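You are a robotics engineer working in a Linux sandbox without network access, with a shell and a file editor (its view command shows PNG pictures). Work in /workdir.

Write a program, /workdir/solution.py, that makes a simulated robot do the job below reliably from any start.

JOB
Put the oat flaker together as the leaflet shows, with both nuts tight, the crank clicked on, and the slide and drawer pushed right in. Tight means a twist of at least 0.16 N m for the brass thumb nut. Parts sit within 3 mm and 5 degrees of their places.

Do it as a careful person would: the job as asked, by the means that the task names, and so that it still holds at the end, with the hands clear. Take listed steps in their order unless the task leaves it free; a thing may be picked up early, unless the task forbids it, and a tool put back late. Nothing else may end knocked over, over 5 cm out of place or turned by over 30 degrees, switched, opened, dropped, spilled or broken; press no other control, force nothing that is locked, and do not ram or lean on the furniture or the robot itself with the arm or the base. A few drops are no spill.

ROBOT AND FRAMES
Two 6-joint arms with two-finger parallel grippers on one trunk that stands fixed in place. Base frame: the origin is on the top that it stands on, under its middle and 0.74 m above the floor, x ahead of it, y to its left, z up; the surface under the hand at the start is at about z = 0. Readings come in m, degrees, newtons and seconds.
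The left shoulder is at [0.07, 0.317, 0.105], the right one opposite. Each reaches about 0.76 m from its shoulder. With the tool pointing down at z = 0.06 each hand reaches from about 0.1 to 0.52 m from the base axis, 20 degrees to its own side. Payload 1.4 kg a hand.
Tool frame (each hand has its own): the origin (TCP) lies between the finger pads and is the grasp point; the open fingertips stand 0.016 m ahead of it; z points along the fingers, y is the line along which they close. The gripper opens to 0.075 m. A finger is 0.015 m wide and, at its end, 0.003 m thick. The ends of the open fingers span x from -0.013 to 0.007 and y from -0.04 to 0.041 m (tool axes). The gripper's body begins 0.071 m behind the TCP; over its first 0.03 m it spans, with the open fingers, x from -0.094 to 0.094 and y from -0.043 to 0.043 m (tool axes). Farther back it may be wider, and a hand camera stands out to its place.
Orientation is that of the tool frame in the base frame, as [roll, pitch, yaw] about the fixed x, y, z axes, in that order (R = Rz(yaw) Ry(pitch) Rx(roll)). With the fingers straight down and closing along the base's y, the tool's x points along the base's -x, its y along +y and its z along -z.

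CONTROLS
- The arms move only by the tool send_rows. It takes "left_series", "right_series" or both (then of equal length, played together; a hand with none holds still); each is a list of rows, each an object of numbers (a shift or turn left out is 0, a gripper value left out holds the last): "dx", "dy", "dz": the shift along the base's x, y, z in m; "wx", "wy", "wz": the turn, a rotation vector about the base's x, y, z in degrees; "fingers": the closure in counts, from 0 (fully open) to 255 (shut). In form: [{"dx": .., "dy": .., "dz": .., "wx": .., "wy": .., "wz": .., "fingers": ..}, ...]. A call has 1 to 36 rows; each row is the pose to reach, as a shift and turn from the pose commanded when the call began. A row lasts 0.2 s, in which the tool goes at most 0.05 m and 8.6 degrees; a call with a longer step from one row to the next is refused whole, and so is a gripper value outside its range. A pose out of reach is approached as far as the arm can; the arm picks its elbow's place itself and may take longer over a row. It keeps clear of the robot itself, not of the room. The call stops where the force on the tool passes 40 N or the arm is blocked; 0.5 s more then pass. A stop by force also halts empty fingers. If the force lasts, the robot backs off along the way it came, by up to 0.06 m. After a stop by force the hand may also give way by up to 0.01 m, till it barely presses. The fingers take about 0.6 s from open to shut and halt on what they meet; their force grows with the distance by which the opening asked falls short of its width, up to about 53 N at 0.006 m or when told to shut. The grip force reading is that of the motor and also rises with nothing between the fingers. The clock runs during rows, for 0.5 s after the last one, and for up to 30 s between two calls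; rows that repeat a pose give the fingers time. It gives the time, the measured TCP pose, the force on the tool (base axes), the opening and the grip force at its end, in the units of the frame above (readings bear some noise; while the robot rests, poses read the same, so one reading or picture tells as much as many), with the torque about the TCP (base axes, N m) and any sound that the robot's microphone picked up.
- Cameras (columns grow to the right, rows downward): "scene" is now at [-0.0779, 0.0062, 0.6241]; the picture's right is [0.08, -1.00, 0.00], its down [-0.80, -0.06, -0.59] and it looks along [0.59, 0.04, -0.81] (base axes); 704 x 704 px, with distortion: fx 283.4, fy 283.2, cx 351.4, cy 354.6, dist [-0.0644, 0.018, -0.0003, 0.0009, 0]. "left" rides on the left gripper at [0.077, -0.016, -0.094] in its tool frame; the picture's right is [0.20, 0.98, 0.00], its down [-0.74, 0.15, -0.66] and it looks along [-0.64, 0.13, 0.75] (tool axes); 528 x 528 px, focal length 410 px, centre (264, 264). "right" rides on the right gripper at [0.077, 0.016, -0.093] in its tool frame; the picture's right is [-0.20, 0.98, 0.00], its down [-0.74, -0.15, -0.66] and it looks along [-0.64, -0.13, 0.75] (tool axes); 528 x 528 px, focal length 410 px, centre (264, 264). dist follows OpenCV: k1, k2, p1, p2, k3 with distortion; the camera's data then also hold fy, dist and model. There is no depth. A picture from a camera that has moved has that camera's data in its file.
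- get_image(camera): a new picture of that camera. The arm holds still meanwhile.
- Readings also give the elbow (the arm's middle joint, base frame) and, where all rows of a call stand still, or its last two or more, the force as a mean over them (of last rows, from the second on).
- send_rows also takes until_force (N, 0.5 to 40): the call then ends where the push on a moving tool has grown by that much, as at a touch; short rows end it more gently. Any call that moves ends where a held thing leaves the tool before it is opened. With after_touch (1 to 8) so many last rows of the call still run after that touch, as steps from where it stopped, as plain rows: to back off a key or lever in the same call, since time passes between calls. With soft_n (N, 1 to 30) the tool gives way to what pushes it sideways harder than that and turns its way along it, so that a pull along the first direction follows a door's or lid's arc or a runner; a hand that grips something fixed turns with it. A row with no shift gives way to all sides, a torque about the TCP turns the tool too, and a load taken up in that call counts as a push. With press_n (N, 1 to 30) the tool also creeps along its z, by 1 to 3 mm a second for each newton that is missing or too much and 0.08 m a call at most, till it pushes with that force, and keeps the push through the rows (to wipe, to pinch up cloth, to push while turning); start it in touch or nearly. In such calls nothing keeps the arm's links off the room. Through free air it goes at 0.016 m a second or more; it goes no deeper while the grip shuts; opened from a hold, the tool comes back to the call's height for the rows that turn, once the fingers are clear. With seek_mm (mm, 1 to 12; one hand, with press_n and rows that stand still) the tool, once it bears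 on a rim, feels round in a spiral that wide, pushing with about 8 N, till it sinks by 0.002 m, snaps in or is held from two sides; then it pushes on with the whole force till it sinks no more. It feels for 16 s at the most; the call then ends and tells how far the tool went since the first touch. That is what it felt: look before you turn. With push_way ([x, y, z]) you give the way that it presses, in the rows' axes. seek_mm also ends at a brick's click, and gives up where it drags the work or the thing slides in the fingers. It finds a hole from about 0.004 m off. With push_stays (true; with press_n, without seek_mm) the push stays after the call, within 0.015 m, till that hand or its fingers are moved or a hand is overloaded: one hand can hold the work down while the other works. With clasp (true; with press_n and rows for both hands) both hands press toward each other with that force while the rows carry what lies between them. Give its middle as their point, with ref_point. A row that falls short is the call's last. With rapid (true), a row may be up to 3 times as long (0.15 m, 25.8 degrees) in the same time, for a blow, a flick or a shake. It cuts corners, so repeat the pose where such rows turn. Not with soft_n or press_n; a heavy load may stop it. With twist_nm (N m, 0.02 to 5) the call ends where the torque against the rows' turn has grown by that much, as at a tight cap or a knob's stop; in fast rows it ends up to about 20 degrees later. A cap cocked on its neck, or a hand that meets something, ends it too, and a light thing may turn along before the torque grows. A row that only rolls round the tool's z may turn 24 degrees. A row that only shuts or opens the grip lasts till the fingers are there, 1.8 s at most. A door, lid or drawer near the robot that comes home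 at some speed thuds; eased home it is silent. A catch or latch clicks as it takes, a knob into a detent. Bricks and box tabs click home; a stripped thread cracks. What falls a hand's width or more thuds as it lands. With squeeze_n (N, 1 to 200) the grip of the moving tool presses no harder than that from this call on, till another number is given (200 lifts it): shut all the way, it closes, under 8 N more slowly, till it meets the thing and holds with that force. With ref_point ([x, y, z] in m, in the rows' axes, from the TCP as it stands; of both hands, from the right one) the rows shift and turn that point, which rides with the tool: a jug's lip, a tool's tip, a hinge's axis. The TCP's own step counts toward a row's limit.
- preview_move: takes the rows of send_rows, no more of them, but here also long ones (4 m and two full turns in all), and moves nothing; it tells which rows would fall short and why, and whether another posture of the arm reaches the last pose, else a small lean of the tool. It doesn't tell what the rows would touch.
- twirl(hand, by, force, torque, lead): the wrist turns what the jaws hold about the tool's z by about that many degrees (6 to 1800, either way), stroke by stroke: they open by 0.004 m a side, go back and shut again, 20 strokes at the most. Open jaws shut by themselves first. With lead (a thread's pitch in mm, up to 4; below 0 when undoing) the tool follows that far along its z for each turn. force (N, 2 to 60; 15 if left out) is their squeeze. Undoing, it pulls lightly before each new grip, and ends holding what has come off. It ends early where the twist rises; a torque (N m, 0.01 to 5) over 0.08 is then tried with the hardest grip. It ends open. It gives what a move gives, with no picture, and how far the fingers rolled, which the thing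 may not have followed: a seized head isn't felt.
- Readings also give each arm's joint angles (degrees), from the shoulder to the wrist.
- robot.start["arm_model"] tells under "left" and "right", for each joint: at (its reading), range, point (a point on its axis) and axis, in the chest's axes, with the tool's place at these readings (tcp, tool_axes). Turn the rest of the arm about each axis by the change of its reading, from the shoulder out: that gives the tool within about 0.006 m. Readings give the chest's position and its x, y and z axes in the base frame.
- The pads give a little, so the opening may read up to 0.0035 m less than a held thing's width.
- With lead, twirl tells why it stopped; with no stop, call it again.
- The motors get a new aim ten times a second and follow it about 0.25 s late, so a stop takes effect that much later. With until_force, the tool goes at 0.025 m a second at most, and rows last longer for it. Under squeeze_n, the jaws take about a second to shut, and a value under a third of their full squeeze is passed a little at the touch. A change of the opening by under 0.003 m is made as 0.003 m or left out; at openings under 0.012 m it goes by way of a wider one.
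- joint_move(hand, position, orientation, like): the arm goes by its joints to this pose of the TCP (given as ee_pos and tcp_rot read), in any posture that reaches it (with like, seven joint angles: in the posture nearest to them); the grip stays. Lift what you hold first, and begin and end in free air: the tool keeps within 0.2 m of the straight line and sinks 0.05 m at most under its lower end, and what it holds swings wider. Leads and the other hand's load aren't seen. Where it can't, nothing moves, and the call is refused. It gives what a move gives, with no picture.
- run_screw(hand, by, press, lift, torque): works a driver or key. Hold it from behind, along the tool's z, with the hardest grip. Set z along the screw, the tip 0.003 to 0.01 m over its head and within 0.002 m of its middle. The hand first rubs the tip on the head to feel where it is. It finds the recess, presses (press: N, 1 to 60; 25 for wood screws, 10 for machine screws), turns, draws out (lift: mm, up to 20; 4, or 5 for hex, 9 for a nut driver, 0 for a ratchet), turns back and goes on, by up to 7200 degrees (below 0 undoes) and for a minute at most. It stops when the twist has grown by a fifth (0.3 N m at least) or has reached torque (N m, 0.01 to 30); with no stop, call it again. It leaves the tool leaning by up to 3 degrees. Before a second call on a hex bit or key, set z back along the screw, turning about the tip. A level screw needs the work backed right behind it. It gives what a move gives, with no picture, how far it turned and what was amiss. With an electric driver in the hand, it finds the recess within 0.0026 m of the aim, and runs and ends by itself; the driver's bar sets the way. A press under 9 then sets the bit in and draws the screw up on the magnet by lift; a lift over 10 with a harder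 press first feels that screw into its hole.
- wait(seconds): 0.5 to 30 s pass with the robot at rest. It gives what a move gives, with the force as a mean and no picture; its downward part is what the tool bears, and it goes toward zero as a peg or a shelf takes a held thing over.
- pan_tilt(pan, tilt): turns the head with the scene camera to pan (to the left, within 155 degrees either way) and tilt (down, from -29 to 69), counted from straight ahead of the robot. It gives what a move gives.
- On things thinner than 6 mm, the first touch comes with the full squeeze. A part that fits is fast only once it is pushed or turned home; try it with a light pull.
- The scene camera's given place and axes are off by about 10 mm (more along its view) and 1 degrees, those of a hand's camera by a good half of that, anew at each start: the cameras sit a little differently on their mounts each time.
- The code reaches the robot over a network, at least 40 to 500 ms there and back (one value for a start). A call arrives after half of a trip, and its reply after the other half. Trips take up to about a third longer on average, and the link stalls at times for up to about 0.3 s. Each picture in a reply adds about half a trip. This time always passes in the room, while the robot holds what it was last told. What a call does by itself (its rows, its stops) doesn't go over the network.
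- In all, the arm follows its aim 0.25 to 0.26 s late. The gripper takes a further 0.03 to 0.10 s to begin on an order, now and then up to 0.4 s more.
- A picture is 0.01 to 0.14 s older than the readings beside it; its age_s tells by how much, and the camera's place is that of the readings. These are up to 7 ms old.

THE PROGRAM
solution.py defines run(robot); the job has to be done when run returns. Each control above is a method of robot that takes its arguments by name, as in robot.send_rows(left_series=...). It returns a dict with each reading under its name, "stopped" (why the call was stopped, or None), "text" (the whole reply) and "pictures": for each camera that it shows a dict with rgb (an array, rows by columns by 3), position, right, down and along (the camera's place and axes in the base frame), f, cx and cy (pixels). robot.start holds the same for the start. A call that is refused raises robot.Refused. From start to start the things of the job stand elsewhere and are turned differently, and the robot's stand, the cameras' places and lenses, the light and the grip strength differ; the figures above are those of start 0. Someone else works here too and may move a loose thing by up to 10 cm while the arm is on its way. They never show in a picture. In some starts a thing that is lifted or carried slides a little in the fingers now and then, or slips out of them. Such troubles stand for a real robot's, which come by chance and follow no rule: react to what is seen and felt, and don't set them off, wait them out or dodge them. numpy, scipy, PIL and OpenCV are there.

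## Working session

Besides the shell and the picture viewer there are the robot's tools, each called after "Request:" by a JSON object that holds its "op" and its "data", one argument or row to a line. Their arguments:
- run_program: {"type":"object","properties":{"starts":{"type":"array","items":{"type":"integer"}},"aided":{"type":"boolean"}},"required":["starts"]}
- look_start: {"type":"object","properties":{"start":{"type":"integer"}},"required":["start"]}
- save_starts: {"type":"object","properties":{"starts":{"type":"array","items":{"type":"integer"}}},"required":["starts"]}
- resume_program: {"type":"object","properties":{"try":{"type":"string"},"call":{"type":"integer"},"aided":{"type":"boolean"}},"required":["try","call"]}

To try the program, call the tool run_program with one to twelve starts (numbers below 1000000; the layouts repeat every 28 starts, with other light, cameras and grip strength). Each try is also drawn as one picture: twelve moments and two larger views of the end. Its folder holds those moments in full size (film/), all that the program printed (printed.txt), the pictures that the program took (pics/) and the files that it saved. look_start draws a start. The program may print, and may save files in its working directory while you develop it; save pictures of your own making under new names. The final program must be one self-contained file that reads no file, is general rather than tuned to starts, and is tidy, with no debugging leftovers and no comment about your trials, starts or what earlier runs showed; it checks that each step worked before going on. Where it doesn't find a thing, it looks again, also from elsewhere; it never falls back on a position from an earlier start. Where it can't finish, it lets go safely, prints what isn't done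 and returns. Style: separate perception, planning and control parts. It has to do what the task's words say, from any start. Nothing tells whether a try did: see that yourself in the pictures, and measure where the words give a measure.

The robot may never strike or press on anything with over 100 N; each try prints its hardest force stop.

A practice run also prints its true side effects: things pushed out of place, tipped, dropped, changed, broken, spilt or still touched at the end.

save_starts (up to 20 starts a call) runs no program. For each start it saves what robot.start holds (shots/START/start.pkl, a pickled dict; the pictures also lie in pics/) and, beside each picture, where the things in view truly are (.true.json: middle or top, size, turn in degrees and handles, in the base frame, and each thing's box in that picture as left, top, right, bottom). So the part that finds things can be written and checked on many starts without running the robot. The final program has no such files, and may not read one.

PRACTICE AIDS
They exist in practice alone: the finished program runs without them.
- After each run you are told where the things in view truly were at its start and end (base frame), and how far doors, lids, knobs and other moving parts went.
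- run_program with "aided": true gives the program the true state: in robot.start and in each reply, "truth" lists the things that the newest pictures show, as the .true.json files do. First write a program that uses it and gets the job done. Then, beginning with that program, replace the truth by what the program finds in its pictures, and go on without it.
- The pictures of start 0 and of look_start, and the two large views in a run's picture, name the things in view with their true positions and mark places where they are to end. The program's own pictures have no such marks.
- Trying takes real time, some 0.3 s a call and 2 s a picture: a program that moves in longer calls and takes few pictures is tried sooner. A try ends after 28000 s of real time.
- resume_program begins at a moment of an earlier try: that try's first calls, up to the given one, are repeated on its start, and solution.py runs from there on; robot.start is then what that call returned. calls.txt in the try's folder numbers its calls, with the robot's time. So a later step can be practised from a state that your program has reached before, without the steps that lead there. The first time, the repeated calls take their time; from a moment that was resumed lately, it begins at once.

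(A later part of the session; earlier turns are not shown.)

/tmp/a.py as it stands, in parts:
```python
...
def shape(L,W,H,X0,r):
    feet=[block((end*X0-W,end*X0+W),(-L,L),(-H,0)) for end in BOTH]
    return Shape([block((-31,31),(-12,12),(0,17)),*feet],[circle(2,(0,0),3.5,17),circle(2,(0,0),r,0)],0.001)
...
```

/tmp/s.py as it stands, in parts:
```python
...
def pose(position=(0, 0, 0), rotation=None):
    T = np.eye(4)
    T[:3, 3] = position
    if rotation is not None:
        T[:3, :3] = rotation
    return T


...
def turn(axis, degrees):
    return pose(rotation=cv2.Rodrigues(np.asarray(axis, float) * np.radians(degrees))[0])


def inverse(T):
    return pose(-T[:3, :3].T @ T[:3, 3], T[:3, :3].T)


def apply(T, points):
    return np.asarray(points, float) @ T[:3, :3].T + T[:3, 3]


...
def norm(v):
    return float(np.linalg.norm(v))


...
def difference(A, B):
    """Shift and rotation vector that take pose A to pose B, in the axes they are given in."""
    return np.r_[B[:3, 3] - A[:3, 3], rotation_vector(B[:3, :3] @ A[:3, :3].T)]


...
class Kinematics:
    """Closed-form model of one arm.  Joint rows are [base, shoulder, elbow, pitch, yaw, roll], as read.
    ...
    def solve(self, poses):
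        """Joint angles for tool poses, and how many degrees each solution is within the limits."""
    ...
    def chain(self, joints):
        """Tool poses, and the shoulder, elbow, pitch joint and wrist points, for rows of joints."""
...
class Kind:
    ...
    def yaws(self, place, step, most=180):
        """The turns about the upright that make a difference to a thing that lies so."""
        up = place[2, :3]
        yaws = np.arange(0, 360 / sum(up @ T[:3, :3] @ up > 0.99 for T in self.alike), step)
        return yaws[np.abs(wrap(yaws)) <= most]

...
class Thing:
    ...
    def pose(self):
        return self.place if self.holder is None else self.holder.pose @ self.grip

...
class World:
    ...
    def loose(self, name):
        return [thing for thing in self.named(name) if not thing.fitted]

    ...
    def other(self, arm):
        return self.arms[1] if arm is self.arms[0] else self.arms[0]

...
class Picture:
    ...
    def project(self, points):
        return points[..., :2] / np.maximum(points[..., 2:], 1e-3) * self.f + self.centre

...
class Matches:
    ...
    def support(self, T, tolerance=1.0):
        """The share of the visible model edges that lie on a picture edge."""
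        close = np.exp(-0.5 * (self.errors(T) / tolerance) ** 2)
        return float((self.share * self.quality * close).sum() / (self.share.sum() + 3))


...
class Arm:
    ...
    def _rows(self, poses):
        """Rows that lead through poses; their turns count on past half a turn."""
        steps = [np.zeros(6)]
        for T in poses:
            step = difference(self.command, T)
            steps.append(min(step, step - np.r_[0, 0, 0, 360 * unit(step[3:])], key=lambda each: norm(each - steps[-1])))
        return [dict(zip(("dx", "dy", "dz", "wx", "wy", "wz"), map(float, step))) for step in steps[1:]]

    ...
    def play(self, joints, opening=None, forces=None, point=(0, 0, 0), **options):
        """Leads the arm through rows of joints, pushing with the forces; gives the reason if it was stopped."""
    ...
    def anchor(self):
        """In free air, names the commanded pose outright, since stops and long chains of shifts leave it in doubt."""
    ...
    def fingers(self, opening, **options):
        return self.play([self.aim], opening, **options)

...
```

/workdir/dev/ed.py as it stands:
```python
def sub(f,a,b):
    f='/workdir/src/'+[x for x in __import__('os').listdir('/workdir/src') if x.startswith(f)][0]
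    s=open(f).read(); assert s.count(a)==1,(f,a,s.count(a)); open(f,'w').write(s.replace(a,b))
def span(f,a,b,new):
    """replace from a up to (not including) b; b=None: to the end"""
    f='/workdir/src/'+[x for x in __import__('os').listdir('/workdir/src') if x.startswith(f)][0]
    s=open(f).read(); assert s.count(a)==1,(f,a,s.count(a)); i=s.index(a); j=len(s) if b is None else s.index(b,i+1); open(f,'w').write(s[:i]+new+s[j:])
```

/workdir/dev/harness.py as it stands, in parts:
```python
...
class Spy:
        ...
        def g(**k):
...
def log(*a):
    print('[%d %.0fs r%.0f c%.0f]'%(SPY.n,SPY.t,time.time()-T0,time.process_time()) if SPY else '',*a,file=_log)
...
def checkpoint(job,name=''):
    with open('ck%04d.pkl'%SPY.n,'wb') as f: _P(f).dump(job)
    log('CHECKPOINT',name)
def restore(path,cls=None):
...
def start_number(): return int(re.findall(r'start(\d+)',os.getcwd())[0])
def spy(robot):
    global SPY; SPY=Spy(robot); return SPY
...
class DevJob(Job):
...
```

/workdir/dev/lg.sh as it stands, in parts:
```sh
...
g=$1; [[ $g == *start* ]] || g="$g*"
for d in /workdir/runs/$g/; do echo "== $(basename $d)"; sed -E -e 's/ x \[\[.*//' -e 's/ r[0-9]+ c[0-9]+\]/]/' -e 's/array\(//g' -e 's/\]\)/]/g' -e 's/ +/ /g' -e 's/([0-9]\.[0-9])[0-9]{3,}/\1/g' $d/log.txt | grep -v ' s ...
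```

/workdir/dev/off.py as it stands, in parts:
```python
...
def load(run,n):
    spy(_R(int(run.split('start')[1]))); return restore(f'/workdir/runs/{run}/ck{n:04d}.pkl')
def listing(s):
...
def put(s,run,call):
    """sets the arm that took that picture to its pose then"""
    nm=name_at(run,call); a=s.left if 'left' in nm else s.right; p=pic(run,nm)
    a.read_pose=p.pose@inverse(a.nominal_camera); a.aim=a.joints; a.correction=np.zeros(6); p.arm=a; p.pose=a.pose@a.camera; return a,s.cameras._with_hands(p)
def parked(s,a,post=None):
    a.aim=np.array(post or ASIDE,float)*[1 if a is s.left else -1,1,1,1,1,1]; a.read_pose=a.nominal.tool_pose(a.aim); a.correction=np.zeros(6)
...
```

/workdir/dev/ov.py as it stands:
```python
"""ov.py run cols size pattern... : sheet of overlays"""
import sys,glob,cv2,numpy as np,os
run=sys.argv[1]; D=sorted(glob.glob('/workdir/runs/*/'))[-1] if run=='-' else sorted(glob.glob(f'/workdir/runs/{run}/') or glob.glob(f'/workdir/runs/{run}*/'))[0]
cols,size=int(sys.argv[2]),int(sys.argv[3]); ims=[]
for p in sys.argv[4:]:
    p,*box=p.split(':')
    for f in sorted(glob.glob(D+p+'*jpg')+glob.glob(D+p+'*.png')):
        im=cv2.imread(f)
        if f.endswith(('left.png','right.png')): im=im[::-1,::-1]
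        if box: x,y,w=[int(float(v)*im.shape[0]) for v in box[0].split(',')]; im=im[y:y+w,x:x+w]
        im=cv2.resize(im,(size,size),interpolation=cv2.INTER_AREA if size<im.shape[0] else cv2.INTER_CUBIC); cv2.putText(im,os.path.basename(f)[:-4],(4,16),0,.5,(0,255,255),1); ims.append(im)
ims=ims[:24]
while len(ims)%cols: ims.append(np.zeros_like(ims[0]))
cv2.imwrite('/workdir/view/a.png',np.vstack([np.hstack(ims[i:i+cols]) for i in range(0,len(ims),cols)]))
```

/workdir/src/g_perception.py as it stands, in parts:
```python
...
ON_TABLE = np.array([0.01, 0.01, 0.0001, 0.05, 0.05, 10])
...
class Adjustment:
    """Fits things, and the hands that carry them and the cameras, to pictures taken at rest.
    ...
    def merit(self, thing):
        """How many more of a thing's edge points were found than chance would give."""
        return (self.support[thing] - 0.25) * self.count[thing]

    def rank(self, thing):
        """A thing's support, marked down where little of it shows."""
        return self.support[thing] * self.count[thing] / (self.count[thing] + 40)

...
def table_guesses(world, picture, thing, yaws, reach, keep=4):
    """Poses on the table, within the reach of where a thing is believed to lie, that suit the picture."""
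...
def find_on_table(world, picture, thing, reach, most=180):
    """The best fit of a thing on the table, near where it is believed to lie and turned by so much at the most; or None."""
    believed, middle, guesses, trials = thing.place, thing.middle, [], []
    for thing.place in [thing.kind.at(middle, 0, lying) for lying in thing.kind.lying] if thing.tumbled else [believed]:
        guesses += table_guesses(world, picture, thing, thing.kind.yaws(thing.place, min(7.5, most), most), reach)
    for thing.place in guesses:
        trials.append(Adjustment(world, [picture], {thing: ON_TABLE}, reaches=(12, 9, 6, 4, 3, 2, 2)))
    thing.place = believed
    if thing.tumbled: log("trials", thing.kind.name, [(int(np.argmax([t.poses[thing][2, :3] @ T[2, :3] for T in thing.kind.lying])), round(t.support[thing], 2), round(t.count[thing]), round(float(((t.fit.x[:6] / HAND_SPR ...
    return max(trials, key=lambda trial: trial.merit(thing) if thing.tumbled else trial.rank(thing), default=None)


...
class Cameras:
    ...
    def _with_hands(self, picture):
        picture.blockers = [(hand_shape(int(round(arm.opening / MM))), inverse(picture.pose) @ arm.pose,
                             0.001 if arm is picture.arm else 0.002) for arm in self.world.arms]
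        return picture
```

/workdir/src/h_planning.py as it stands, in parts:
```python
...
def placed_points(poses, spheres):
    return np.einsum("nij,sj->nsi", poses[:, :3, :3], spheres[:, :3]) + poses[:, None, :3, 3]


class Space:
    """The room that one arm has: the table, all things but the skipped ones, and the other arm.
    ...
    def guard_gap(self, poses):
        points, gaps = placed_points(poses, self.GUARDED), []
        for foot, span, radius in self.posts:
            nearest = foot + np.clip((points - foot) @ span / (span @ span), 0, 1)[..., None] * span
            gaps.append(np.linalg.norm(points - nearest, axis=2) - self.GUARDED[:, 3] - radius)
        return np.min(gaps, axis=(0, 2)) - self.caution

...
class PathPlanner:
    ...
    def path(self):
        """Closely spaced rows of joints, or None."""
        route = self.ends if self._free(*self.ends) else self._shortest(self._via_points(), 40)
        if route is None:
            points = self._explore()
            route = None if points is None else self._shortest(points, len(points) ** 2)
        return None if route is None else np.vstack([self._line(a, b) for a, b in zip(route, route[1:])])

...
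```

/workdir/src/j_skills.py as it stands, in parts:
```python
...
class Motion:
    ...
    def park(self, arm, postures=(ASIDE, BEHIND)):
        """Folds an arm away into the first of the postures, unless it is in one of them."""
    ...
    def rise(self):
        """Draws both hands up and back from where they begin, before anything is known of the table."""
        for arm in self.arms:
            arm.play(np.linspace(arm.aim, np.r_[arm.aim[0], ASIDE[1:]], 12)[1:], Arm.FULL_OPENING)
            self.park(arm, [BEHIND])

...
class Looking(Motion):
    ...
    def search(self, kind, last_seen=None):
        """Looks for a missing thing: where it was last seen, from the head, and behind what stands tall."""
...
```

```bash
cd /workdir; python3 dev/ov.py 060_start95 4 380 o0591 o0597 o0610 o0613 o0617 o0623 o0629 o0652; grep -E '^\[(219|22[0-9]|23[0-9]|24[0-9]|25[0-9]|26[0-9]|27[0-5]) ' runs/060_start91/log.txt | grep -E 'preview|moves|retrace|call' | sed -E 's/ r[0-9]+ c[0-9]+//; s/array//g; s/ +/ /g' | cut -c1-170 | head -40
```

```text
[219 350s] moves bush [ 91.23 183.62 10.54] [('right', 68, ([ 0.17, -0. , -0.98]), ([323.15, -52.07]))]
[222 355s] preview 34 right (row 31: the arm would meet the robot's body; short by 0.018 m and 1.0 degrees; no clear posture rea
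[223 355s] preview 34 right (row 31: the arm would meet the robot's body; short by 0.018 m and 1.0 degrees; no clear posture rea
[224 355s] preview 34 right (row 31: the arm would meet the robot's body; short by 0.018 m and 1.0 degrees; no clear posture rea
[224 355s] moves bush [ 91.23 183.62 10.54] [('left', 83, ([ 0.34, -0.01, -0.94]), ([323.15, -52.07]))]
[225 355s] preview 36 left (row 32: the arm would meet the robot's body; short by 0.01 m and 5.0 degrees; no clear posture reac
[226 355s] preview 36 left (row 32: the arm would meet the robot's body; short by 0.01 m and 5.0 degrees; no clear posture reac
[227 355s] preview 36 left (row 32: the arm would meet the robot's body; short by 0.004 m and 2.0 degrees; no clear posture rea
[227 355s] moves bush [ 91.23 183.62 10.54] [('left', 66, ([ 0.34, -0.01, -0.94]), ([323.15, -52.07]))]
[228 355s] preview 19 left (row 17: the arm would meet the robot's body; short by 0.027 m and 5.0 degrees; no clear posture rea
[229 355s] preview 19 left (row 17: the arm would meet the robot's body; short by 0.027 m and 5.0 degrees; no clear posture rea
[230 355s] preview 19 left (row 17: the arm would meet the robot's body; short by 0.027 m and 5.0 degrees; no clear posture rea
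[230 355s] moves bush [ 91.23 183.62 10.54] [('left', 63, ([ 0.5 , -0.01, -0.87]), ([323.15, -52.07]))]
[231 355s] preview 38 left (row 33: the arm would meet the robot's body; short by 0.009 m and 3.0 degrees; no clear posture rea
[232 355s] preview 38 left (row 34: the arm would meet the robot's body; short by 0.021 m and 11.0 degrees; no clear posture re
[233 355s] preview 39 left (row 34: the arm would meet the robot's body; short by 0.021 m and 9.0 degrees; no clear posture rea
[233 355s] moves bush [ 91.23 183.62 10.54] [('left', 72, ([ 0., 0., -1.]), ([240., 60.])), ('right', 68, ([ 0.17, -0. , -0.98]), ([323.15, -52.07]))]
[234 355s] preview 19 left (row 17: the arm would meet the robot's body; short by 0.027 m and 4.0 degrees; no clear posture rea
[235 355s] preview 19 left (row 17: the arm would meet the robot's body; short by 0.027 m and 4.0 degrees; no clear posture rea
[236 355s] preview 20 left (row 18: the arm would meet the robot's body; short by 0.024 m and 4.0 degrees; no clear posture rea
[236 355s] moves bush [ 91.23 183.62 10.54] [('left', 82, ([-0.13, -0.32, -0.94]), ([240., 60.])), ('right', 68, ([ 0.17, -0. , -0.98]), ([323.15, -52.07]))]
[237 355s] preview 20 left (row 18: the arm would meet the robot's body; short by 0.025 m and 5.0 degrees; no clear posture rea
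[238 355s] preview 20 left (row 18: the arm would meet the robot's body; short by 0.025 m and 6.0 degrees; no clear posture rea
[239 355s] preview 20 left (row 18: the arm would meet the robot's body; short by 0.024 m and 5.0 degrees; no clear posture rea
[239 355s] moves bush [ 91.23 183.62 10.54] [('left', 73, ([ 0., 0., -1.]), ([160., -20.])), ('right', 68, ([ 0.17, -0. , -0.98]), ([323.15, -52.07]))]
[240 355s] preview 36 left (row 31: the arm would meet the robot's body; short by 0.009 m and 5.0 degrees; no clear posture rea
[241 355s] preview 36 left (row 31: the arm would meet the robot's body; short by 0.009 m and 5.0 degrees; no clear posture rea
[242 355s] preview 36 left (row 32: the arm would meet the robot's body; short by 0.01 m and 4.0 degrees; no clear posture reac
[242 355s] moves bush [ 91.23 183.62 10.54] [('left', 186, ([-0.35, -0.35, -0.87]), ([240., 60.])), ('right', 77, ([ 0.17, -0. , -0.98]), ([323.15, -52.07]))]
[245 370s] call send_rows {} stopped: None | left hand out of reach, approached as far as the arm can: row 25 (row 25: the arm would meet the robot's body; short by 0.003
[250 375s] moves bush [ 91.4 181.9 10.55] [('right', 174, ([ 0.19, 0.46, -0.87]), ([160., -20.])), ('right', 77, ([ 0.17, -0. , -0.98]), ([323.15, -52.07]))]
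[253 381s] preview 33 right (row 31: the arm would meet the robot's body; short by 0.018 m and 2.0 degrees; no clear posture rea
[254 381s] preview 33 right (row 31: the arm would meet the robot's body; short by 0.018 m and 2.0 degrees; no clear posture rea
[255 381s] preview 33 right (row 31: the arm would meet the robot's body; short by 0.018 m and 2.0 degrees; no clear posture rea
[256 381s] preview 41 left (row 33: the arm would meet the robot's body; short by 0.005 m and 2.0 degrees; no clear posture rea
[257 381s] preview 50 left (row 34: the arm would meet the robot's body; short by 0.02 m and 16.0 degrees; no clear posture rea
[258 381s] preview 47 left (row 34: the arm would meet the robot's body; short by 0.021 m and 14.0 degrees; no clear posture re
[259 381s] preview 23 left (row 19: the arm would meet the robot's body; short by 0.008 m and 2.0 degrees; another posture of t
[260 381s] preview 23 left (row 19: the arm would meet the robot's body; short by 0.008 m and 2.0 degrees; another posture of t
[261 381s] preview 23 left (row 20: the arm would meet the robot's body; short by 0.017 m and 3.0 degrees; another posture of t
```

View /workdir/view/a.png

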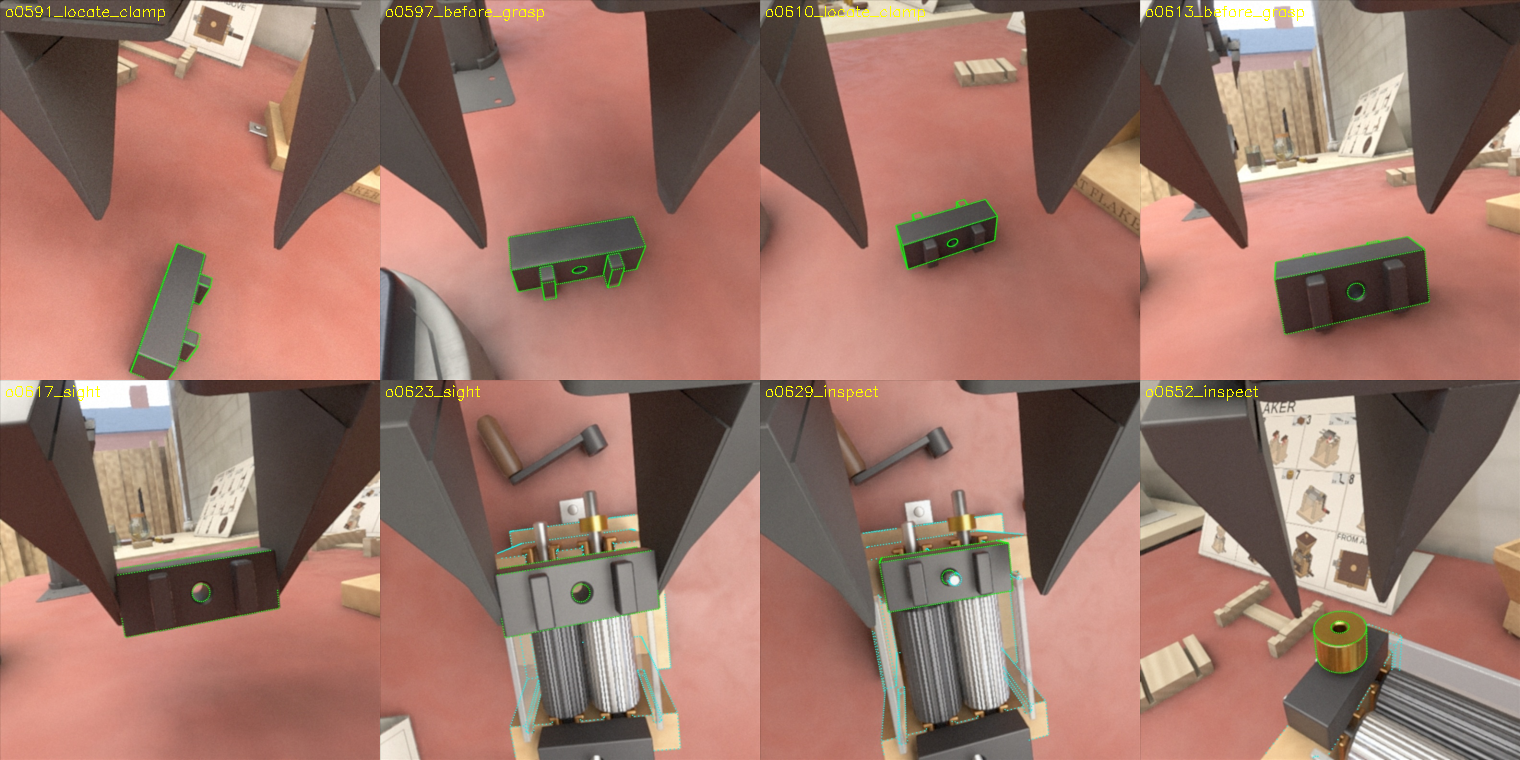

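```bash
cd /workdir; ls dev; cat > dev/rankcheck.py <<'E'
exec(open('/workdir/dev/off.py').read())
src=open('/workdir/src/g_perception.py').read()
def trials_for(world,picture,thing,reach,most=180):
    believed, guesses, trials = thing.place, table_guesses(world, picture, thing, thing.kind.yaws(thing.place, 7.5, most), reach), []
    for thing.place in guesses: trials.append(Adjustment(world, [picture], {thing: ON_TABLE}, reaches=(12, 9, 6, 4, 3, 2, 2)))
    thing.place=believed; return trials
n=0
for d in sorted(glob.glob('/workdir/runs/'+sys.argv[1])):
    run=os.path.basename(d); ckn=None; L=open(d+'/log.txt').read().split('\n')
    for i,l in enumerate(L):
        if 'CHECKPOINT' in l: ckn=int(l[1:].split()[0])
        elif ckn and 'fit locate' in l:
            name=l.split('fit locate ')[1]; name=[k for k in KINDS if name.startswith(k+' '+k)][0]; call=int(l[1:].split()[0]); c,ckn=ckn,None
            s=load(run,c); a,p=put(s,run,call); parked(s,s.world.other(a)); s.cameras._with_hands(p)
            ts=s.world.loose(name)
            if not ts: continue
            th=min(ts,key=lambda t:norm(p.project(apply(inverse(p.pose),t.middle))-[264,194]))
            T=trials_for(s.world,p,th,.03,60 if name in STANDS else 180)
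            if not T: continue
            n+=1; A=max(T,key=lambda t:t.rank(th)); B=max(T,key=lambda t:t.merit(th))
            dd=min((difference(A.poses[th]@al,B.poses[th])*U for al in th.kind.alike),key=lambda d:norm(d[3:]))
            if norm(apply(A.poses[th]-B.poses[th],th.shape.middle))>.002 or norm(dd[3:])>4 and name!='nut': print(run,call,name,'rank %.2f/%d merit %.2f/%d'%(A.support[th],A.count[th],B.support[th],B.count[th]),dd[[0,1,5]],flush=True)
print(n)
E
(python3 dev/rankcheck.py '059_start[67]*' > /tmp/r1.txt 2>&1 &) ; timeout 570 python3 dev/rankcheck.py '059_start8*' > /tmp/r2.txt 2>&1; sleep 100; cat /tmp/r1.txt /tmp/r2.txt; tail -22 runs/060_start91/log.txt | sed -E 's/ r[0-9]+ c[0-9]+//; s/array//g; s/ +/ /g' | cut -c1-200 | grep -v '^ '
```

```text
__pycache__
basic.py
build.py
cache
cal1.pkl
cal2.pkl
cal3.pkl
calrun.py
crankblock.py
crop.py
drops.py
ed.py
exp1.py
exp2.py
exp3.py
feas.py
fitlab.py
fr.py
fr2.py
fr3.py
fr4.py
frames.pkl
full.py
gbias.py
harness.py
hov.py
inv.py
kin.py
lab.py
lag.py
lg.sh
loader.py
logs.py
main1.py
mc.py
off.py
ov.py
pics.py
scale.py
scale2.py
seg.py
selfc.py
shapefit.py
sheet.py
slips.py
sunk.py
survey.py
tri.py
tries.py
weights.py
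why.py
059_start75 708 hopper rank 0.73/992 merit 0.73/994 [   0.23    0.01 -180.  ]
059_start79 803 hopper rank 0.73/1036 merit 0.73/1085 [ -0.5    0.08 180.  ]
119
059_start81 257 long roller rank 0.62/240 merit 0.61/249 [-2.29  3.56 -0.22]
059_start82 216 full roller rest rank 0.70/283 merit 0.69/289 [-1.67 -1.44  0.26]
67
<run_path>.Trouble: an arm was stopped: right hand out of reach, approached as far as the arm can

[2002 3046s] preview 35 right (row 1: the arm would meet the robot's body; short by 0.018 m and 0.0 degrees; another posture of th
[2003 3046s] preview 35 right (row 1: the arm would meet the robot's body; short by 0.013 m and 1.0 degrees; another posture of th
[2004 3046s] preview 35 right (row 1: the arm would meet the robot's body; short by 0.013 m and 1.0 degrees; another posture of th
[2004 3046s] retrace right 36 36 [ 2.06 13.21 16.07 17.82 23.68 34.99 48.71 60. 55.65 47.89 39.61 42.09 44.74 50.37 60. 57.5 53.55 60. 60. 60. 60. 60. 60. 60. 60. 60. 60. 60.
[2005 3048s] call send_rows {} stopped: None | right hand out of reach, approached as far as the arm can: row 2 (row 2: the arm would meet the robot's body; short by 0.013 m and 0.0 degrees) / stops s
[2005 3048s] END
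```

```bash
cd /workdir; mv dev/rankcheck.py old/ ; cat > /tmp/e.py <<'E'
exec(open('/workdir/dev/ed.py').read())
sub('g_p','trial.merit(thing) if thing.tumbled else trial.rank(thing), default','trial.merit(thing), default')
E
python3 /tmp/e.py; cat dev/selfc.py | cut -c1-220; ls dev/cache; ls runs | grep -v -E '^0(4[5-9]|5|6)' | tr '\n' ' '; cat src/d_kinematics.py
```

```text
import os; os.chdir('/tmp')
exec(open('/workdir/dev/harness.py').read())
data,model=pickle.load(open('/workdir/runs/024_start16/prev.pkl','rb')); K=Kinematics(model['right']); KL=Kinematics(model['left'])
B=[];OK=[]
for Q,ql,text in data:
    m=re.search(r'\(row (\d+): ([^;]*);( short by ([\d.]+) m)?',text)
    if not m: OK.append((Q[-1],ql)); continue
    k=int(m[1])-1
    if k>0: B.append((m[2],Q[k-1],Q[k],ql,float(m[4] or 0)))
if __name__=='__main__':
  print(collections.Counter(b[0] for b in B),len(OK),K.mount[:3,3])
  sp=hand_spheres(75,16)
  for why in set(b[0] for b in B):
    rows=[]
    for w,q0,q1,ql,sh in B:
        if w!=why: continue
        T,L=K.chain((q0+q1)/2); P=placed_points(T,sp)[0]
        base=(KL if 'other' in why else K).mount[:3,3]
        d=np.linalg.norm(P-np.c_[np.tile(base[:2],(len(P),1)),np.clip(P[:,2],0,.105)],axis=1)-sp[:,3]; i=d.argmin()
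        dt=(np.hypot(P[:,0]+.04,P[:,1])-sp[:,3]).min()
        rows.append((d[i]*1e3,*(sp[i,:3]*1e3),P[i,2]*1e3,dt*1e3,q1[1],q1[2],ql[0]))
    rows=np.array(rows); rows=rows[rows[:,0].argsort()]
    print(why); print(rows[::max(1,len(rows)//22)].round(0))
lay0.pkl
lay1.pkl
lay10.pkl
lay11.pkl
lay12.pkl
lay13.pkl
lay14.pkl
lay15.pkl
lay16.pkl
lay17.pkl
lay18.pkl
lay19.pkl
lay2.pkl
lay20.pkl
lay21.pkl
lay22.pkl
lay23.pkl
lay24.pkl
lay25.pkl
lay26.pkl
lay27.pkl
lay3.pkl
lay4.pkl
lay5.pkl
lay6.pkl
lay7.pkl
lay8.pkl
lay9.pkl
004_start0 005_start0 006_start0 007_start2 008_start1 008_start2 008_start3 009_start1 010_start1 011_start1 012_start1 013_start1 014_start0 014_start13 014_start16 014_start17 014_start2 014_start21 014_start25 014_start4 014_start7 014_start9 015_start0 015_start13 015_start16 015_start21 015_start7 016_start16 016_start21 017_start0 017_start16 017_start21 017_start7 018_start0 018_start16 018_start21 018_start7 019_start16 020_start16 021_start16 022_start16 023_start16 024_start16 025_start16 026_start16 027_start16 028_start16 029_start16 030_start16 031_start16 032_start16 033_start16 034_start16 035_start16 036_start16 037_start12 037_start2 037_start20 037_start24 037_start3 037_start4 037_start7 037_start9 038_start24 039_start16 040_start28 040_start29 040_start33 040_start34 040_start36 040_start38 040_start39 040_start40 041_start16 041_start28 041_start40 041_start9 042_start16 042_start40 042_start9 043_start36 044_start36 # =====================================================================================
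# Kinematics
# =====================================================================================


class Kinematics:
    """Closed-form model of one arm.  Joint rows are [base, shoulder, elbow, pitch, yaw, roll], as read.

    Its errors are the joints' offsets (6), the mount's and the tool's displacement (6 each) and the
    sag of three joints.  Without errors it is the model that the robot itself uses.
    """

    SHOULDER = np.array([0.02, 0.105])
    UPPER, FORE, FORE_BEND, WRIST = 0.264, float(np.hypot(0.245, 0.06)), 13.761, 0.074
    TCP_FROM_WRIST = np.array([0.044, 0.0, 0.1663])
    USUAL_ERRORS = np.r_[0, 0.2, 0.2, 0.7, 0, 0, np.zeros(4), -0.5, 0, -0.0004, 0, -0.0004, np.zeros(3), 1, 1, 1]
    ERROR_SPREADS = np.r_[1.5, 0.6, 0.8, 1.3, 1.5, 1.8, [0.002] * 3, 0.4, 0.6, 0.01, [0.0012] * 3, [0.2] * 3, [0.3] * 3]

    def __init__(self, description, errors=np.zeros(21)):
        self.description, self.errors = description, errors
        self.mount = displaced(shift(*description["point"][0][:2]), errors[6:12])
        self.tool = shift(*self.TCP_FROM_WRIST) @ displaced(np.eye(4), errors[12:18])
        limits = np.array(description["range"], float)[[0, 1, 3, 4, 5, 6]]
        limits[[0, 5]] *= np.sign(description["axis"][0][2])
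        self.low, self.high = limits.min(1), limits.max(1)
        self.low[4], self.high[4] = 15, 165

    def _misreading(self, q):
        a = np.radians(q)
        lean = a[:, 1:4].sum(1)
        slant = np.cos(lean) * np.cos(a[:, 4])
        sag = np.zeros_like(q)
        sag[:, 1] = self.errors[18] * (0.37 * np.sin(a[:, 1]) + 0.27 * np.sin(a[:, 1] + a[:, 2] - 0.24))
        sag[:, 3] = self.errors[19] * 0.64 * np.sin(lean)
        sag[:, 4] = -self.errors[20] * (0.25 * slant + 0.12 * np.tanh(10 * slant))
        return self.errors[:6] + sag

    def solve(self, poses):
        """Joint angles for tool poses, and how many degrees each solution is within the limits."""
        T = inverse(self.mount) @ np.asarray(poses).reshape(-1, 4, 4) @ inverse(self.tool)
        tx, tz, wrist = T[:, :3, 0], T[:, :3, 2], T[:, :3, 3]
        azimuth = np.arctan2(wrist[:, 1], wrist[:, 0])
        out = np.stack([np.cos(azimuth), np.sin(azimuth), 0 * azimuth], 1)
        lean = np.arctan2((tz * out).sum(1), tz[:, 2]) % (2 * np.pi)
        r = np.hypot(wrist[:, 0], wrist[:, 1]) - self.WRIST * np.sin(lean) - self.SHOULDER[0]
        h = wrist[:, 2] - self.WRIST * np.cos(lean) - self.SHOULDER[1]
        cosine = (r * r + h * h - self.UPPER ** 2 - self.FORE ** 2) / (2 * self.UPPER * self.FORE)
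        bend = np.arccos(np.clip(cosine, -1, 1))
        shoulder = np.arctan2(r, h) - np.arctan2(self.FORE * np.sin(bend), self.UPPER + self.FORE * np.cos(bend))
        hinge = out * np.cos(lean)[:, None] - Z * np.sin(lean)[:, None]
        yaw = np.arccos(np.clip((tz * np.cross(Z, out)).sum(1), -1, 1))
        roll = np.arctan2((np.cross(hinge, tx) * tz).sum(1), (hinge * tx).sum(1))
        true = np.degrees(np.stack([azimuth, shoulder, bend, lean - shoulder - bend, yaw, roll], 1))
        true += [0, 0, self.FORE_BEND, -self.FORE_BEND, 0, 0]
        q = true - self._misreading(true - self.errors[:6])
        margin = np.minimum(q - self.low, self.high - q).min(1)
        return q, np.minimum(margin, (0.965 - cosine) * 100)

    def chain(self, joints):
        """Tool poses, and the shoulder, elbow, pitch joint and wrist points, for rows of joints."""
        q = np.asarray(joints, float).reshape(-1, 6)
        a = np.radians(q + self._misreading(q))
        out = np.stack([np.cos(a[:, 0]), np.sin(a[:, 0]), 0 * a[:, 0]], 1)

        def link(angle):
            return out * np.sin(angle)[:, None] + Z * np.cos(angle)[:, None]

        lean = a[:, 1:4].sum(1)
        shoulder = out * self.SHOULDER[0] + Z * self.SHOULDER[1]
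        elbow = shoulder + self.UPPER * link(a[:, 1])
        pitch = elbow + self.FORE * link(a[:, 1] + a[:, 2] - np.radians(self.FORE_BEND))
        wrist = pitch + self.WRIST * link(lean)
        tz = link(lean) * np.sin(a[:, 4:5]) + np.cross(Z, out) * np.cos(a[:, 4:5])
        hinge = link(lean + np.pi / 2)
        tx = hinge * np.cos(a[:, 5:6]) + np.cross(tz, hinge) * np.sin(a[:, 5:6])
        T = np.tile(np.eye(4), (len(a), 1, 1))
        T[:, :3] = np.stack([tx, np.cross(tz, tx), tz, wrist], 2)
        return self.mount @ T @ self.tool, apply(self.mount, np.stack([shoulder, elbow, pitch, wrist], 1))

    def tool_pose(self, joints):
        return self.chain(joints)[0][0]
```

```bash
cd /workdir; cat > dev/guardprobe.py <<'E'
exec(open('/workdir/dev/harness.py').read())
def run(robot):
    s=DevJob(spy(robot)); s.rise(); n=start_number(); a=s.arms[n%2]; o=s.world.other(a); g=1 if a is s.left else -1
    s.park(o,[ASIDE]); a.play(np.linspace(a.aim,[-15*g,-5,85,60,90,0],30)); a.anchor()
    if n%4>1: a.fingers(0.03)
    rng=np.random.default_rng(n); K=a.nominal; home=a.aim.copy(); out=[]; t0=time.time(); sp=Space(s.world,a,alone=True)
    def probe(Q):
        try: text=robot.preview_move(**{a.side+'_series':a._rows(K.chain(Q)[0])})['text']
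        except robot.Refused as e: return -1,str(e)
        m=re.search(r'\(row (\d+): ([^;]*);',text)
        return (int(m[1])-1,m[2]) if m else (None,text[:60])
    while time.time()-t0<1500:
        p=np.array([rng.uniform(-.02,.24),rng.uniform(-.55,.55),rng.uniform(.01,.06) if rng.random()<.7 else rng.uniform(.06,.3)])
        tilt=np.degrees(np.arccos(rng.uniform(.3,1)))
        T=pose(p)@turn(Z,rng.uniform(0,360))@turn(Y,tilt)@FINGERS_DOWN@turn(Z,rng.uniform(0,360))
        q,sl=K.solve([T])
        if sl[0]<3 or not -.1<sp.guard_gap(T[None])[0]<.03: continue
        away=pose(rng.normal([.12,0,.1],[.05,.08,.05]))@T; q0,sl=K.solve([away])
        if sl[0]<3 or sp.guard_gap(away[None])[0]<.03: continue
        lead=np.linspace(home,q0[0],13)[1:]; Q=np.vstack([lead,np.linspace(q0[0],q[0],25)[1:]])
        k,why=probe(Q)
        if len(out)<3: log(k,why)
        if k is None: out.append(('ok',Q[-1],Q[-1]))
        elif k>12:
            F=np.vstack([lead,np.linspace(q0[0],Q[k-1],7)[1:],np.linspace(Q[k-1],Q[k],19)[1:]]); j,why2=probe(F)
            if j is not None and j>=18: out.append((why2,F[j-1],F[j]))
        if len(out)%50==0: pickle.dump((out,robot.start['arm_model'],a.side,o.joints),open('guard.pkl','wb'))
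    pickle.dump((out,robot.start['arm_model'],a.side,o.joints),open('guard.pkl','wb')); print(collections.Counter(x[0] for x in out))
E
cp dev/guardprobe.py dev/exp1.py
```

```text
(no output)
```

Request:
{"op": "run_program", "data": {
  "starts": [0,3]
}}

```text
start 0: the program ran to its end; ended at 749 s after 8715 calls; force stops 0; side effects: none; picture: runs/061_start0/film.png
truly, at the start (base frame, m): bronze bush middle [0.239, 0.005, 0.011], turned -32.0 degrees; bronze bush middle [0.336, 0.433, 0.011], turned -167.0 degrees; bronze bush middle [0.25, 0.19, 0.011], turned -81.0 degrees; bronze bush middle [0.273, 0.601, 0.011], turned -26.0 degrees; long roller middle [0.386, 0.261, 0.024], turned -168.0 degrees; short roller middle [0.446, 0.28, 0.024], turned 12.0 degrees; clear guard middle [0.22, 0.431, 0.035], turned -99.0 degrees; bearing clamp middle [0.472, 0.466, 0.012], turned -42.0 degrees; clear guard middle [0.267, 0.423, 0.035], turned -99.0 degrees; bearing clamp middle [0.296, 0.317, 0.012], turned 73.0 degrees; oat hopper middle [0.539, 0.021, 0.056], turned -166.0 degrees; feed slide middle [0.234, -0.181, 0.009], turned 147.0 degrees; hopper lid middle [0.536, -0.271, 0.02], turned -86.0 degrees; flake drawer middle [0.227, -0.362, 0.029], turned 21.0 degrees; brass thumb nut middle [0.119, -0.019, 0.008], turned 84.0 degrees; brass thumb nut middle [0.139, -0.115, 0.008], turned 13.0 degrees
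truly, at the end (base frame, m): bronze bush middle [0.239, 0.005, 0.011], turned -32.0 degrees; bronze bush middle [0.336, 0.433, 0.011], turned -167.0 degrees; bronze bush middle [0.25, 0.19, 0.011], turned -81.0 degrees; bronze bush middle [0.273, 0.601, 0.011], turned -26.0 degrees; long roller middle [0.386, 0.261, 0.024], turned -168.0 degrees; short roller middle [0.446, 0.28, 0.024], turned 12.0 degrees; clear guard middle [0.22, 0.431, 0.035], turned -99.0 degrees; bearing clamp middle [0.472, 0.466, 0.012], turned -42.0 degrees; clear guard middle [0.267, 0.423, 0.035], turned -99.0 degrees; bearing clamp middle [0.296, 0.317, 0.012], turned 73.0 degrees; oat hopper middle [0.539, 0.021, 0.056], turned -166.0 degrees; feed slide middle [0.234, -0.181, 0.009], turned 147.0 degrees; hopper lid middle [0.536, -0.271, 0.02], turned -86.0 degrees; flake drawer middle [0.227, -0.362, 0.029], turned 21.0 degrees; brass thumb nut middle [0.119, -0.019, 0.008], turned 84.0 degrees; brass thumb nut middle [0.139, -0.115, 0.008], turned 13.0 degrees
Counter({"the arm would meet the robot's body": 2848, 'ok': 1550, 'the arm would meet the other arm': 191})

start 3: the program ran to its end; ended at 702 s after 9008 calls; force stops 0; side effects: none; picture: runs/061_start3/film.png
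truly, at the start (base frame, m): bronze bush middle [0.231, 0.101, 0.011], turned 2.0 degrees; bronze bush middle [0.238, 0.043, 0.011], turned 104.0 degrees; bronze bush middle [0.496, 0.362, 0.011], turned -56.0 degrees; bronze bush middle [0.27, 0.147, 0.011], turned -83.0 degrees; long roller middle [0.429, 0.231, 0.024], turned 160.0 degrees; short roller middle [0.49, 0.216, 0.024], turned -20.0 degrees; clear guard middle [0.249, 0.31, 0.035], turned -68.0 degrees; bearing clamp middle [0.289, 0.431, 0.012], turned -130.0 degrees; clear guard middle [0.293, 0.328, 0.035], turned -68.0 degrees; bearing clamp middle [0.248, 0.22, 0.012], turned 113.0 degrees; oat hopper middle [0.507, -0.072, 0.056], turned -128.0 degrees; feed slide middle [0.276, -0.275, 0.009], turned 111.0 degrees; hopper lid middle [0.505, -0.328, 0.02], turned -69.0 degrees; flake drawer middle [0.285, -0.456, 0.029], turned 150.0 degrees; brass thumb nut middle [0.18, -0.137, 0.008], turned -107.0 degrees; brass thumb nut middle [0.102, -0.177, 0.008], turned -73.0 degrees
truly, at the end (base frame, m): bronze bush middle [0.231, 0.101, 0.011], turned 2.0 degrees; bronze bush middle [0.238, 0.043, 0.011], turned 104.0 degrees; bronze bush middle [0.496, 0.362, 0.011], turned -56.0 degrees; bronze bush middle [0.27, 0.147, 0.011], turned -83.0 degrees; long roller middle [0.429, 0.231, 0.024], turned 160.0 degrees; short roller middle [0.49, 0.216, 0.024], turned -20.0 degrees; clear guard middle [0.249, 0.31, 0.035], turned -68.0 degrees; bearing clamp middle [0.289, 0.431, 0.012], turned -130.0 degrees; clear guard middle [0.293, 0.328, 0.035], turned -68.0 degrees; bearing clamp middle [0.248, 0.22, 0.012], turned 113.0 degrees; oat hopper middle [0.507, -0.072, 0.056], turned -128.0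 degrees; feed slide middle [0.276, -0.275, 0.009], turned 111.0 degrees; hopper lid middle [0.505, -0.328, 0.02], turned -69.0 degrees; flake drawer middle [0.285, -0.456, 0.029], turned 150.0 degrees; brass thumb nut middle [0.18, -0.137, 0.008], turned -107.0 degrees; brass thumb nut middle [0.102, -0.177, 0.008], turned -73.0 degrees
Counter({"the arm would meet the robot's body": 2842, 'ok': 1928, 'the arm would meet the other arm': 203})
```

```bash
cd /workdir; cat > dev/guardfit.py <<'E'
exec(open('/workdir/dev/off.py').read())
D=[]
for run in ('061_start0','061_start3'):
    out,model,side,oj=pickle.load(open(f'/workdir/runs/{run}/guard.pkl','rb')); K=Kinematics(model[side]); KO=Kinematics(model['left' if side=='right' else 'right'])
    Q=np.array([(a+b)/2 for _,a,b in out]); T,L=K.chain(Q); why=np.array([0 if w=='ok' else 1 if 'body' in w else 2 for w,_,_ in out])
    D.append(dict(side=side,Q=Q,T=T,L=L,why=why,mount=K.mount[:3,3],omount=KO.mount[:3,3],OL=KO.chain(oj)[1][0]))
def seg(P,a,b):
    s=b-a; return np.linalg.norm(P-a-np.clip((P-a)@s/(s@s+1e-12),0,1)[...,None]*s,axis=-1)
if __name__=='__main__':
  for d in D:
    print(d['side'],d['mount'],d['omount'],d['OL'].round(3).tolist())
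    P=placed_points(d['T'],Space.GUARDED)
    posts={'own':(d['mount'],d['mount']+.088*Z,0),'other':(d['omount'],d['omount']+.088*Z,0),'mast':(-.095*X,-.095*X+.7*Z,-.005),'trunk':(0*X,.072*Z,-.024),'upper':(d['OL'][0],d['OL'][1],-.015)}
    G=np.stack([seg(P,a,b)-Space.GUARDED[:,3]-r for a,b,r in posts.values()],1); g=G.min((1,2)); k=G.reshape(len(G),-1).argmin(1)
    for w in (1,2):
      for kk in range(15):
        m=(d['why']==w)&(k==kk)
        if m.sum()>10: print(w,list(posts)[kk//3],kk%3,m.sum(),(np.percentile(g[m],[2,16,50,84,98])*1e3).round())
    print('ok',(np.percentile(g[d['why']==0],[0,1,5,20])*1e3).round())
E
python3 dev/guardfit.py
```

```text
left [0.06 0.3  0.  ] [ 0.06 -0.3   0.  ] [[0.062, -0.32, 0.105], [0.06, -0.298, 0.368], [0.078, -0.528, 0.47], [0.082, -0.575, 0.413]]
1 own 0 531 [-20.  -3.   7.  27.  40.]
1 own 1 695 [-29.  -9.   7.  26.  40.]
1 own 2 180 [-31. -15.   6.  24.  44.]
1 other 0 209 [-30. -16.   3.  25.  37.]
1 other 1 12 [-31. -25.  12.  30.  35.]
1 other 2 57 [-35. -13.   4.  24.  42.]
1 mast 1 31 [-39. -27.  -5.  16.  30.]
1 mast 2 158 [-48. -18.  -1.  17.  33.]
1 trunk 0 396 [-32. -10.  -1.  10.  26.]
1 trunk 1 203 [-23.  -9.   8.  28.  43.]
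1 trunk 2 364 [-45. -24.  -4.  15.  38.]
2 other 0 58 [-38. -27. -16.  -3.   5.]
2 other 1 17 [-61. -44.  -6.  15.  18.]
2 other 2 28 [-47. -37. -16.  -1.  23.]
2 upper 0 37 [-36. -27. -11.   3.  20.]
2 upper 2 45 [-45. -29. -18.  -4.   7.]
ok [-41. -32. -19.  -3.]
right [ 0.06 -0.3   0.  ] [0.06 0.3  0.  ] [[0.062, 0.32, 0.105], [0.06, 0.297, 0.368], [0.08, 0.527, 0.468], [0.084, 0.574, 0.412]]
1 own 0 494 [-24. -16.  -4.  18.  34.]
1 own 1 733 [-27.  -7.   8.  26.  45.]
1 own 2 154 [-47. -26.  -9.  15.  47.]
1 other 0 268 [-34. -20.   3.  18.  38.]
1 other 1 18 [-35. -24.   9.  28.  46.]
1 other 2 55 [-31.  -9.   9.  29.  42.]
1 mast 1 36 [-33. -15.   6.  25.  33.]
1 mast 2 154 [-47. -25.  -2.  20.  36.]
1 trunk 0 356 [-32. -23. -11.   4.  22.]
1 trunk 1 200 [-30. -11.   9.  27.  42.]
1 trunk 2 358 [-48. -28.  -4.  20.  35.]
2 other 0 61 [-45. -34. -26. -13.  -7.]
2 other 1 23 [-54. -39. -16.   8.  16.]
2 other 2 34 [-51. -36. -23. -13.   2.]
2 upper 0 29 [-37. -28. -18. -10.  -5.]
2 upper 1 11 [-38. -26. -17.   8.  15.]
2 upper 2 45 [-44. -35. -21.  -7.  17.]
ok [-70. -35. -20.  -5.]
```

```bash
cd /workdir; cat > /tmp/g2.py <<'E'
__name__='x'; exec(open('/workdir/dev/guardfit.py').read())
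d=D[int(sys.argv[1])]; N=int(sys.argv[2]); T=d['T']; why=d['why']; m=why<2; T=T[m]; why=why[m]
Ti=np.linalg.inv(T)
def posts(b):
    return [(d['mount']+[b[0],0,b[1]],d['mount']+[b[0],0,b[2]],0),(d['omount']+[b[0],0,b[1]],d['omount']+[b[0],0,b[2]],0),(np.array([b[3],0,b[4]]),np.array([b[3],0,.7]),b[5]),(np.array([b[6],0,b[7]]),np.array([b[8],0,b[9]]),b[10])]
def gaps(x):
    S=x[11:].reshape(-1,4); P=placed_points(T,S)
    return np.stack([seg(P,a,b)-S[:,3]-r for a,b,r in posts(x)],1).reshape(len(T),-1)
def res(x):
    g=gaps(x).min(1); return np.where(why==1,g,np.minimum(g,0))*1e3
rng=np.random.default_rng(0)
x=np.r_[0,0,.088,-.095,0,-.005,0,0,0,.072,-.024,Space.GUARDED.ravel()]
while True:
    x=least_squares(res,x,loss='soft_l1',f_scale=1.,max_nfev=25,x_scale=.01).x; r=res(x); n=(len(x)-11)//4
    print(n,'med %.2f p90 %.1f p99 %.1f'%tuple(np.percentile(np.abs(r[why==1]),[50,90,99])),flush=True)
    if n>=N: break
    best=None
    for _ in range(300):
        c=rng.uniform([-.11,-.08,-.22],[.12,.08,.03]); P=placed_points(T,c[None]); dd=np.min([seg(P,a,b)[:,0]-rr for a,b,rr in posts(x)],0)
        rad=np.percentile(dd,1.); g=np.minimum(gaps(x).min(1)+.002,dd-rad); sc=np.abs(np.where(why==1,g,np.minimum(g,0))).sum()
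        if best is None or sc<best[0]: best=(sc,np.r_[c,rad])
    x=np.r_[x,best[1]]
print((x[:11]*1e3).round(1)); k=gaps(x).argmin(1)[why==1]
for i,S in enumerate(x[11:].reshape(-1,4)): print((S*1e3).round(1),[int(((k%n==i)&(k//n==j)).sum()) for j in range(4)])
np.save('/tmp/gx%s.npy'%sys.argv[1],x)
E
(timeout 560 python3 /tmp/g2.py 0 9 > /tmp/g0.txt 2>&1 &); timeout 560 python3 /tmp/g2.py 1 9 > /tmp/g1.txt 2>&1; sleep 10; cat /tmp/g0.txt /tmp/g1.txt
```

```text
3 med 7.15 p90 23.3 p99 38.6
4 med 6.91 p90 22.9 p99 38.0
5 med 6.76 p90 22.0 p99 37.3
6 med 6.62 p90 21.6 p99 37.1
7 med 6.47 p90 20.9 p99 37.0
8 med 5.79 p90 20.8 p99 36.6
3 med 7.36 p90 23.3 p99 40.9
4 med 6.82 p90 21.6 p99 39.1
5 med 6.59 p90 20.8 p99 37.4
6 med 6.54 p90 20.4 p99 37.0
7 med 6.45 p90 20.4 p99 36.5
8 med 6.22 p90 20.0 p99 36.1
9 med 6.10 p90 19.7 p99 36.2
[-1.07e+01  5.60e+01  1.05e+02 -6.76e+08 -8.72e+08 -1.34e+08  1.45e+01  2.63e+01 -6.77e+08  1.59e+09 -3.79e+01]
[-49.1  -3.  -75.7 127.7] [281, 102, 0, 258]
[  88.1   16.9 -106.6   84.8] [818, 20, 0, 258]
[ -46.4   -0.1 -192.2  100.5] [13, 0, 0, 218]
[-10.5  -4.  -18.5 111.4] [165, 186, 0, 189]
[ -91.7  -67.2 -235.5   75.6] [0, 4, 0, 64]
[-119.2   66.4 -242.6   55.6] [0, 1, 0, 51]
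[ 30.5  68.9 -59.9  44.6] [73, 7, 0, 17]
[  33.1   56.5 -230.5   56.9] [14, 0, 0, 49]
[115.3  92.6 -25.6  20.7] [44, 10, 0, 0]
```

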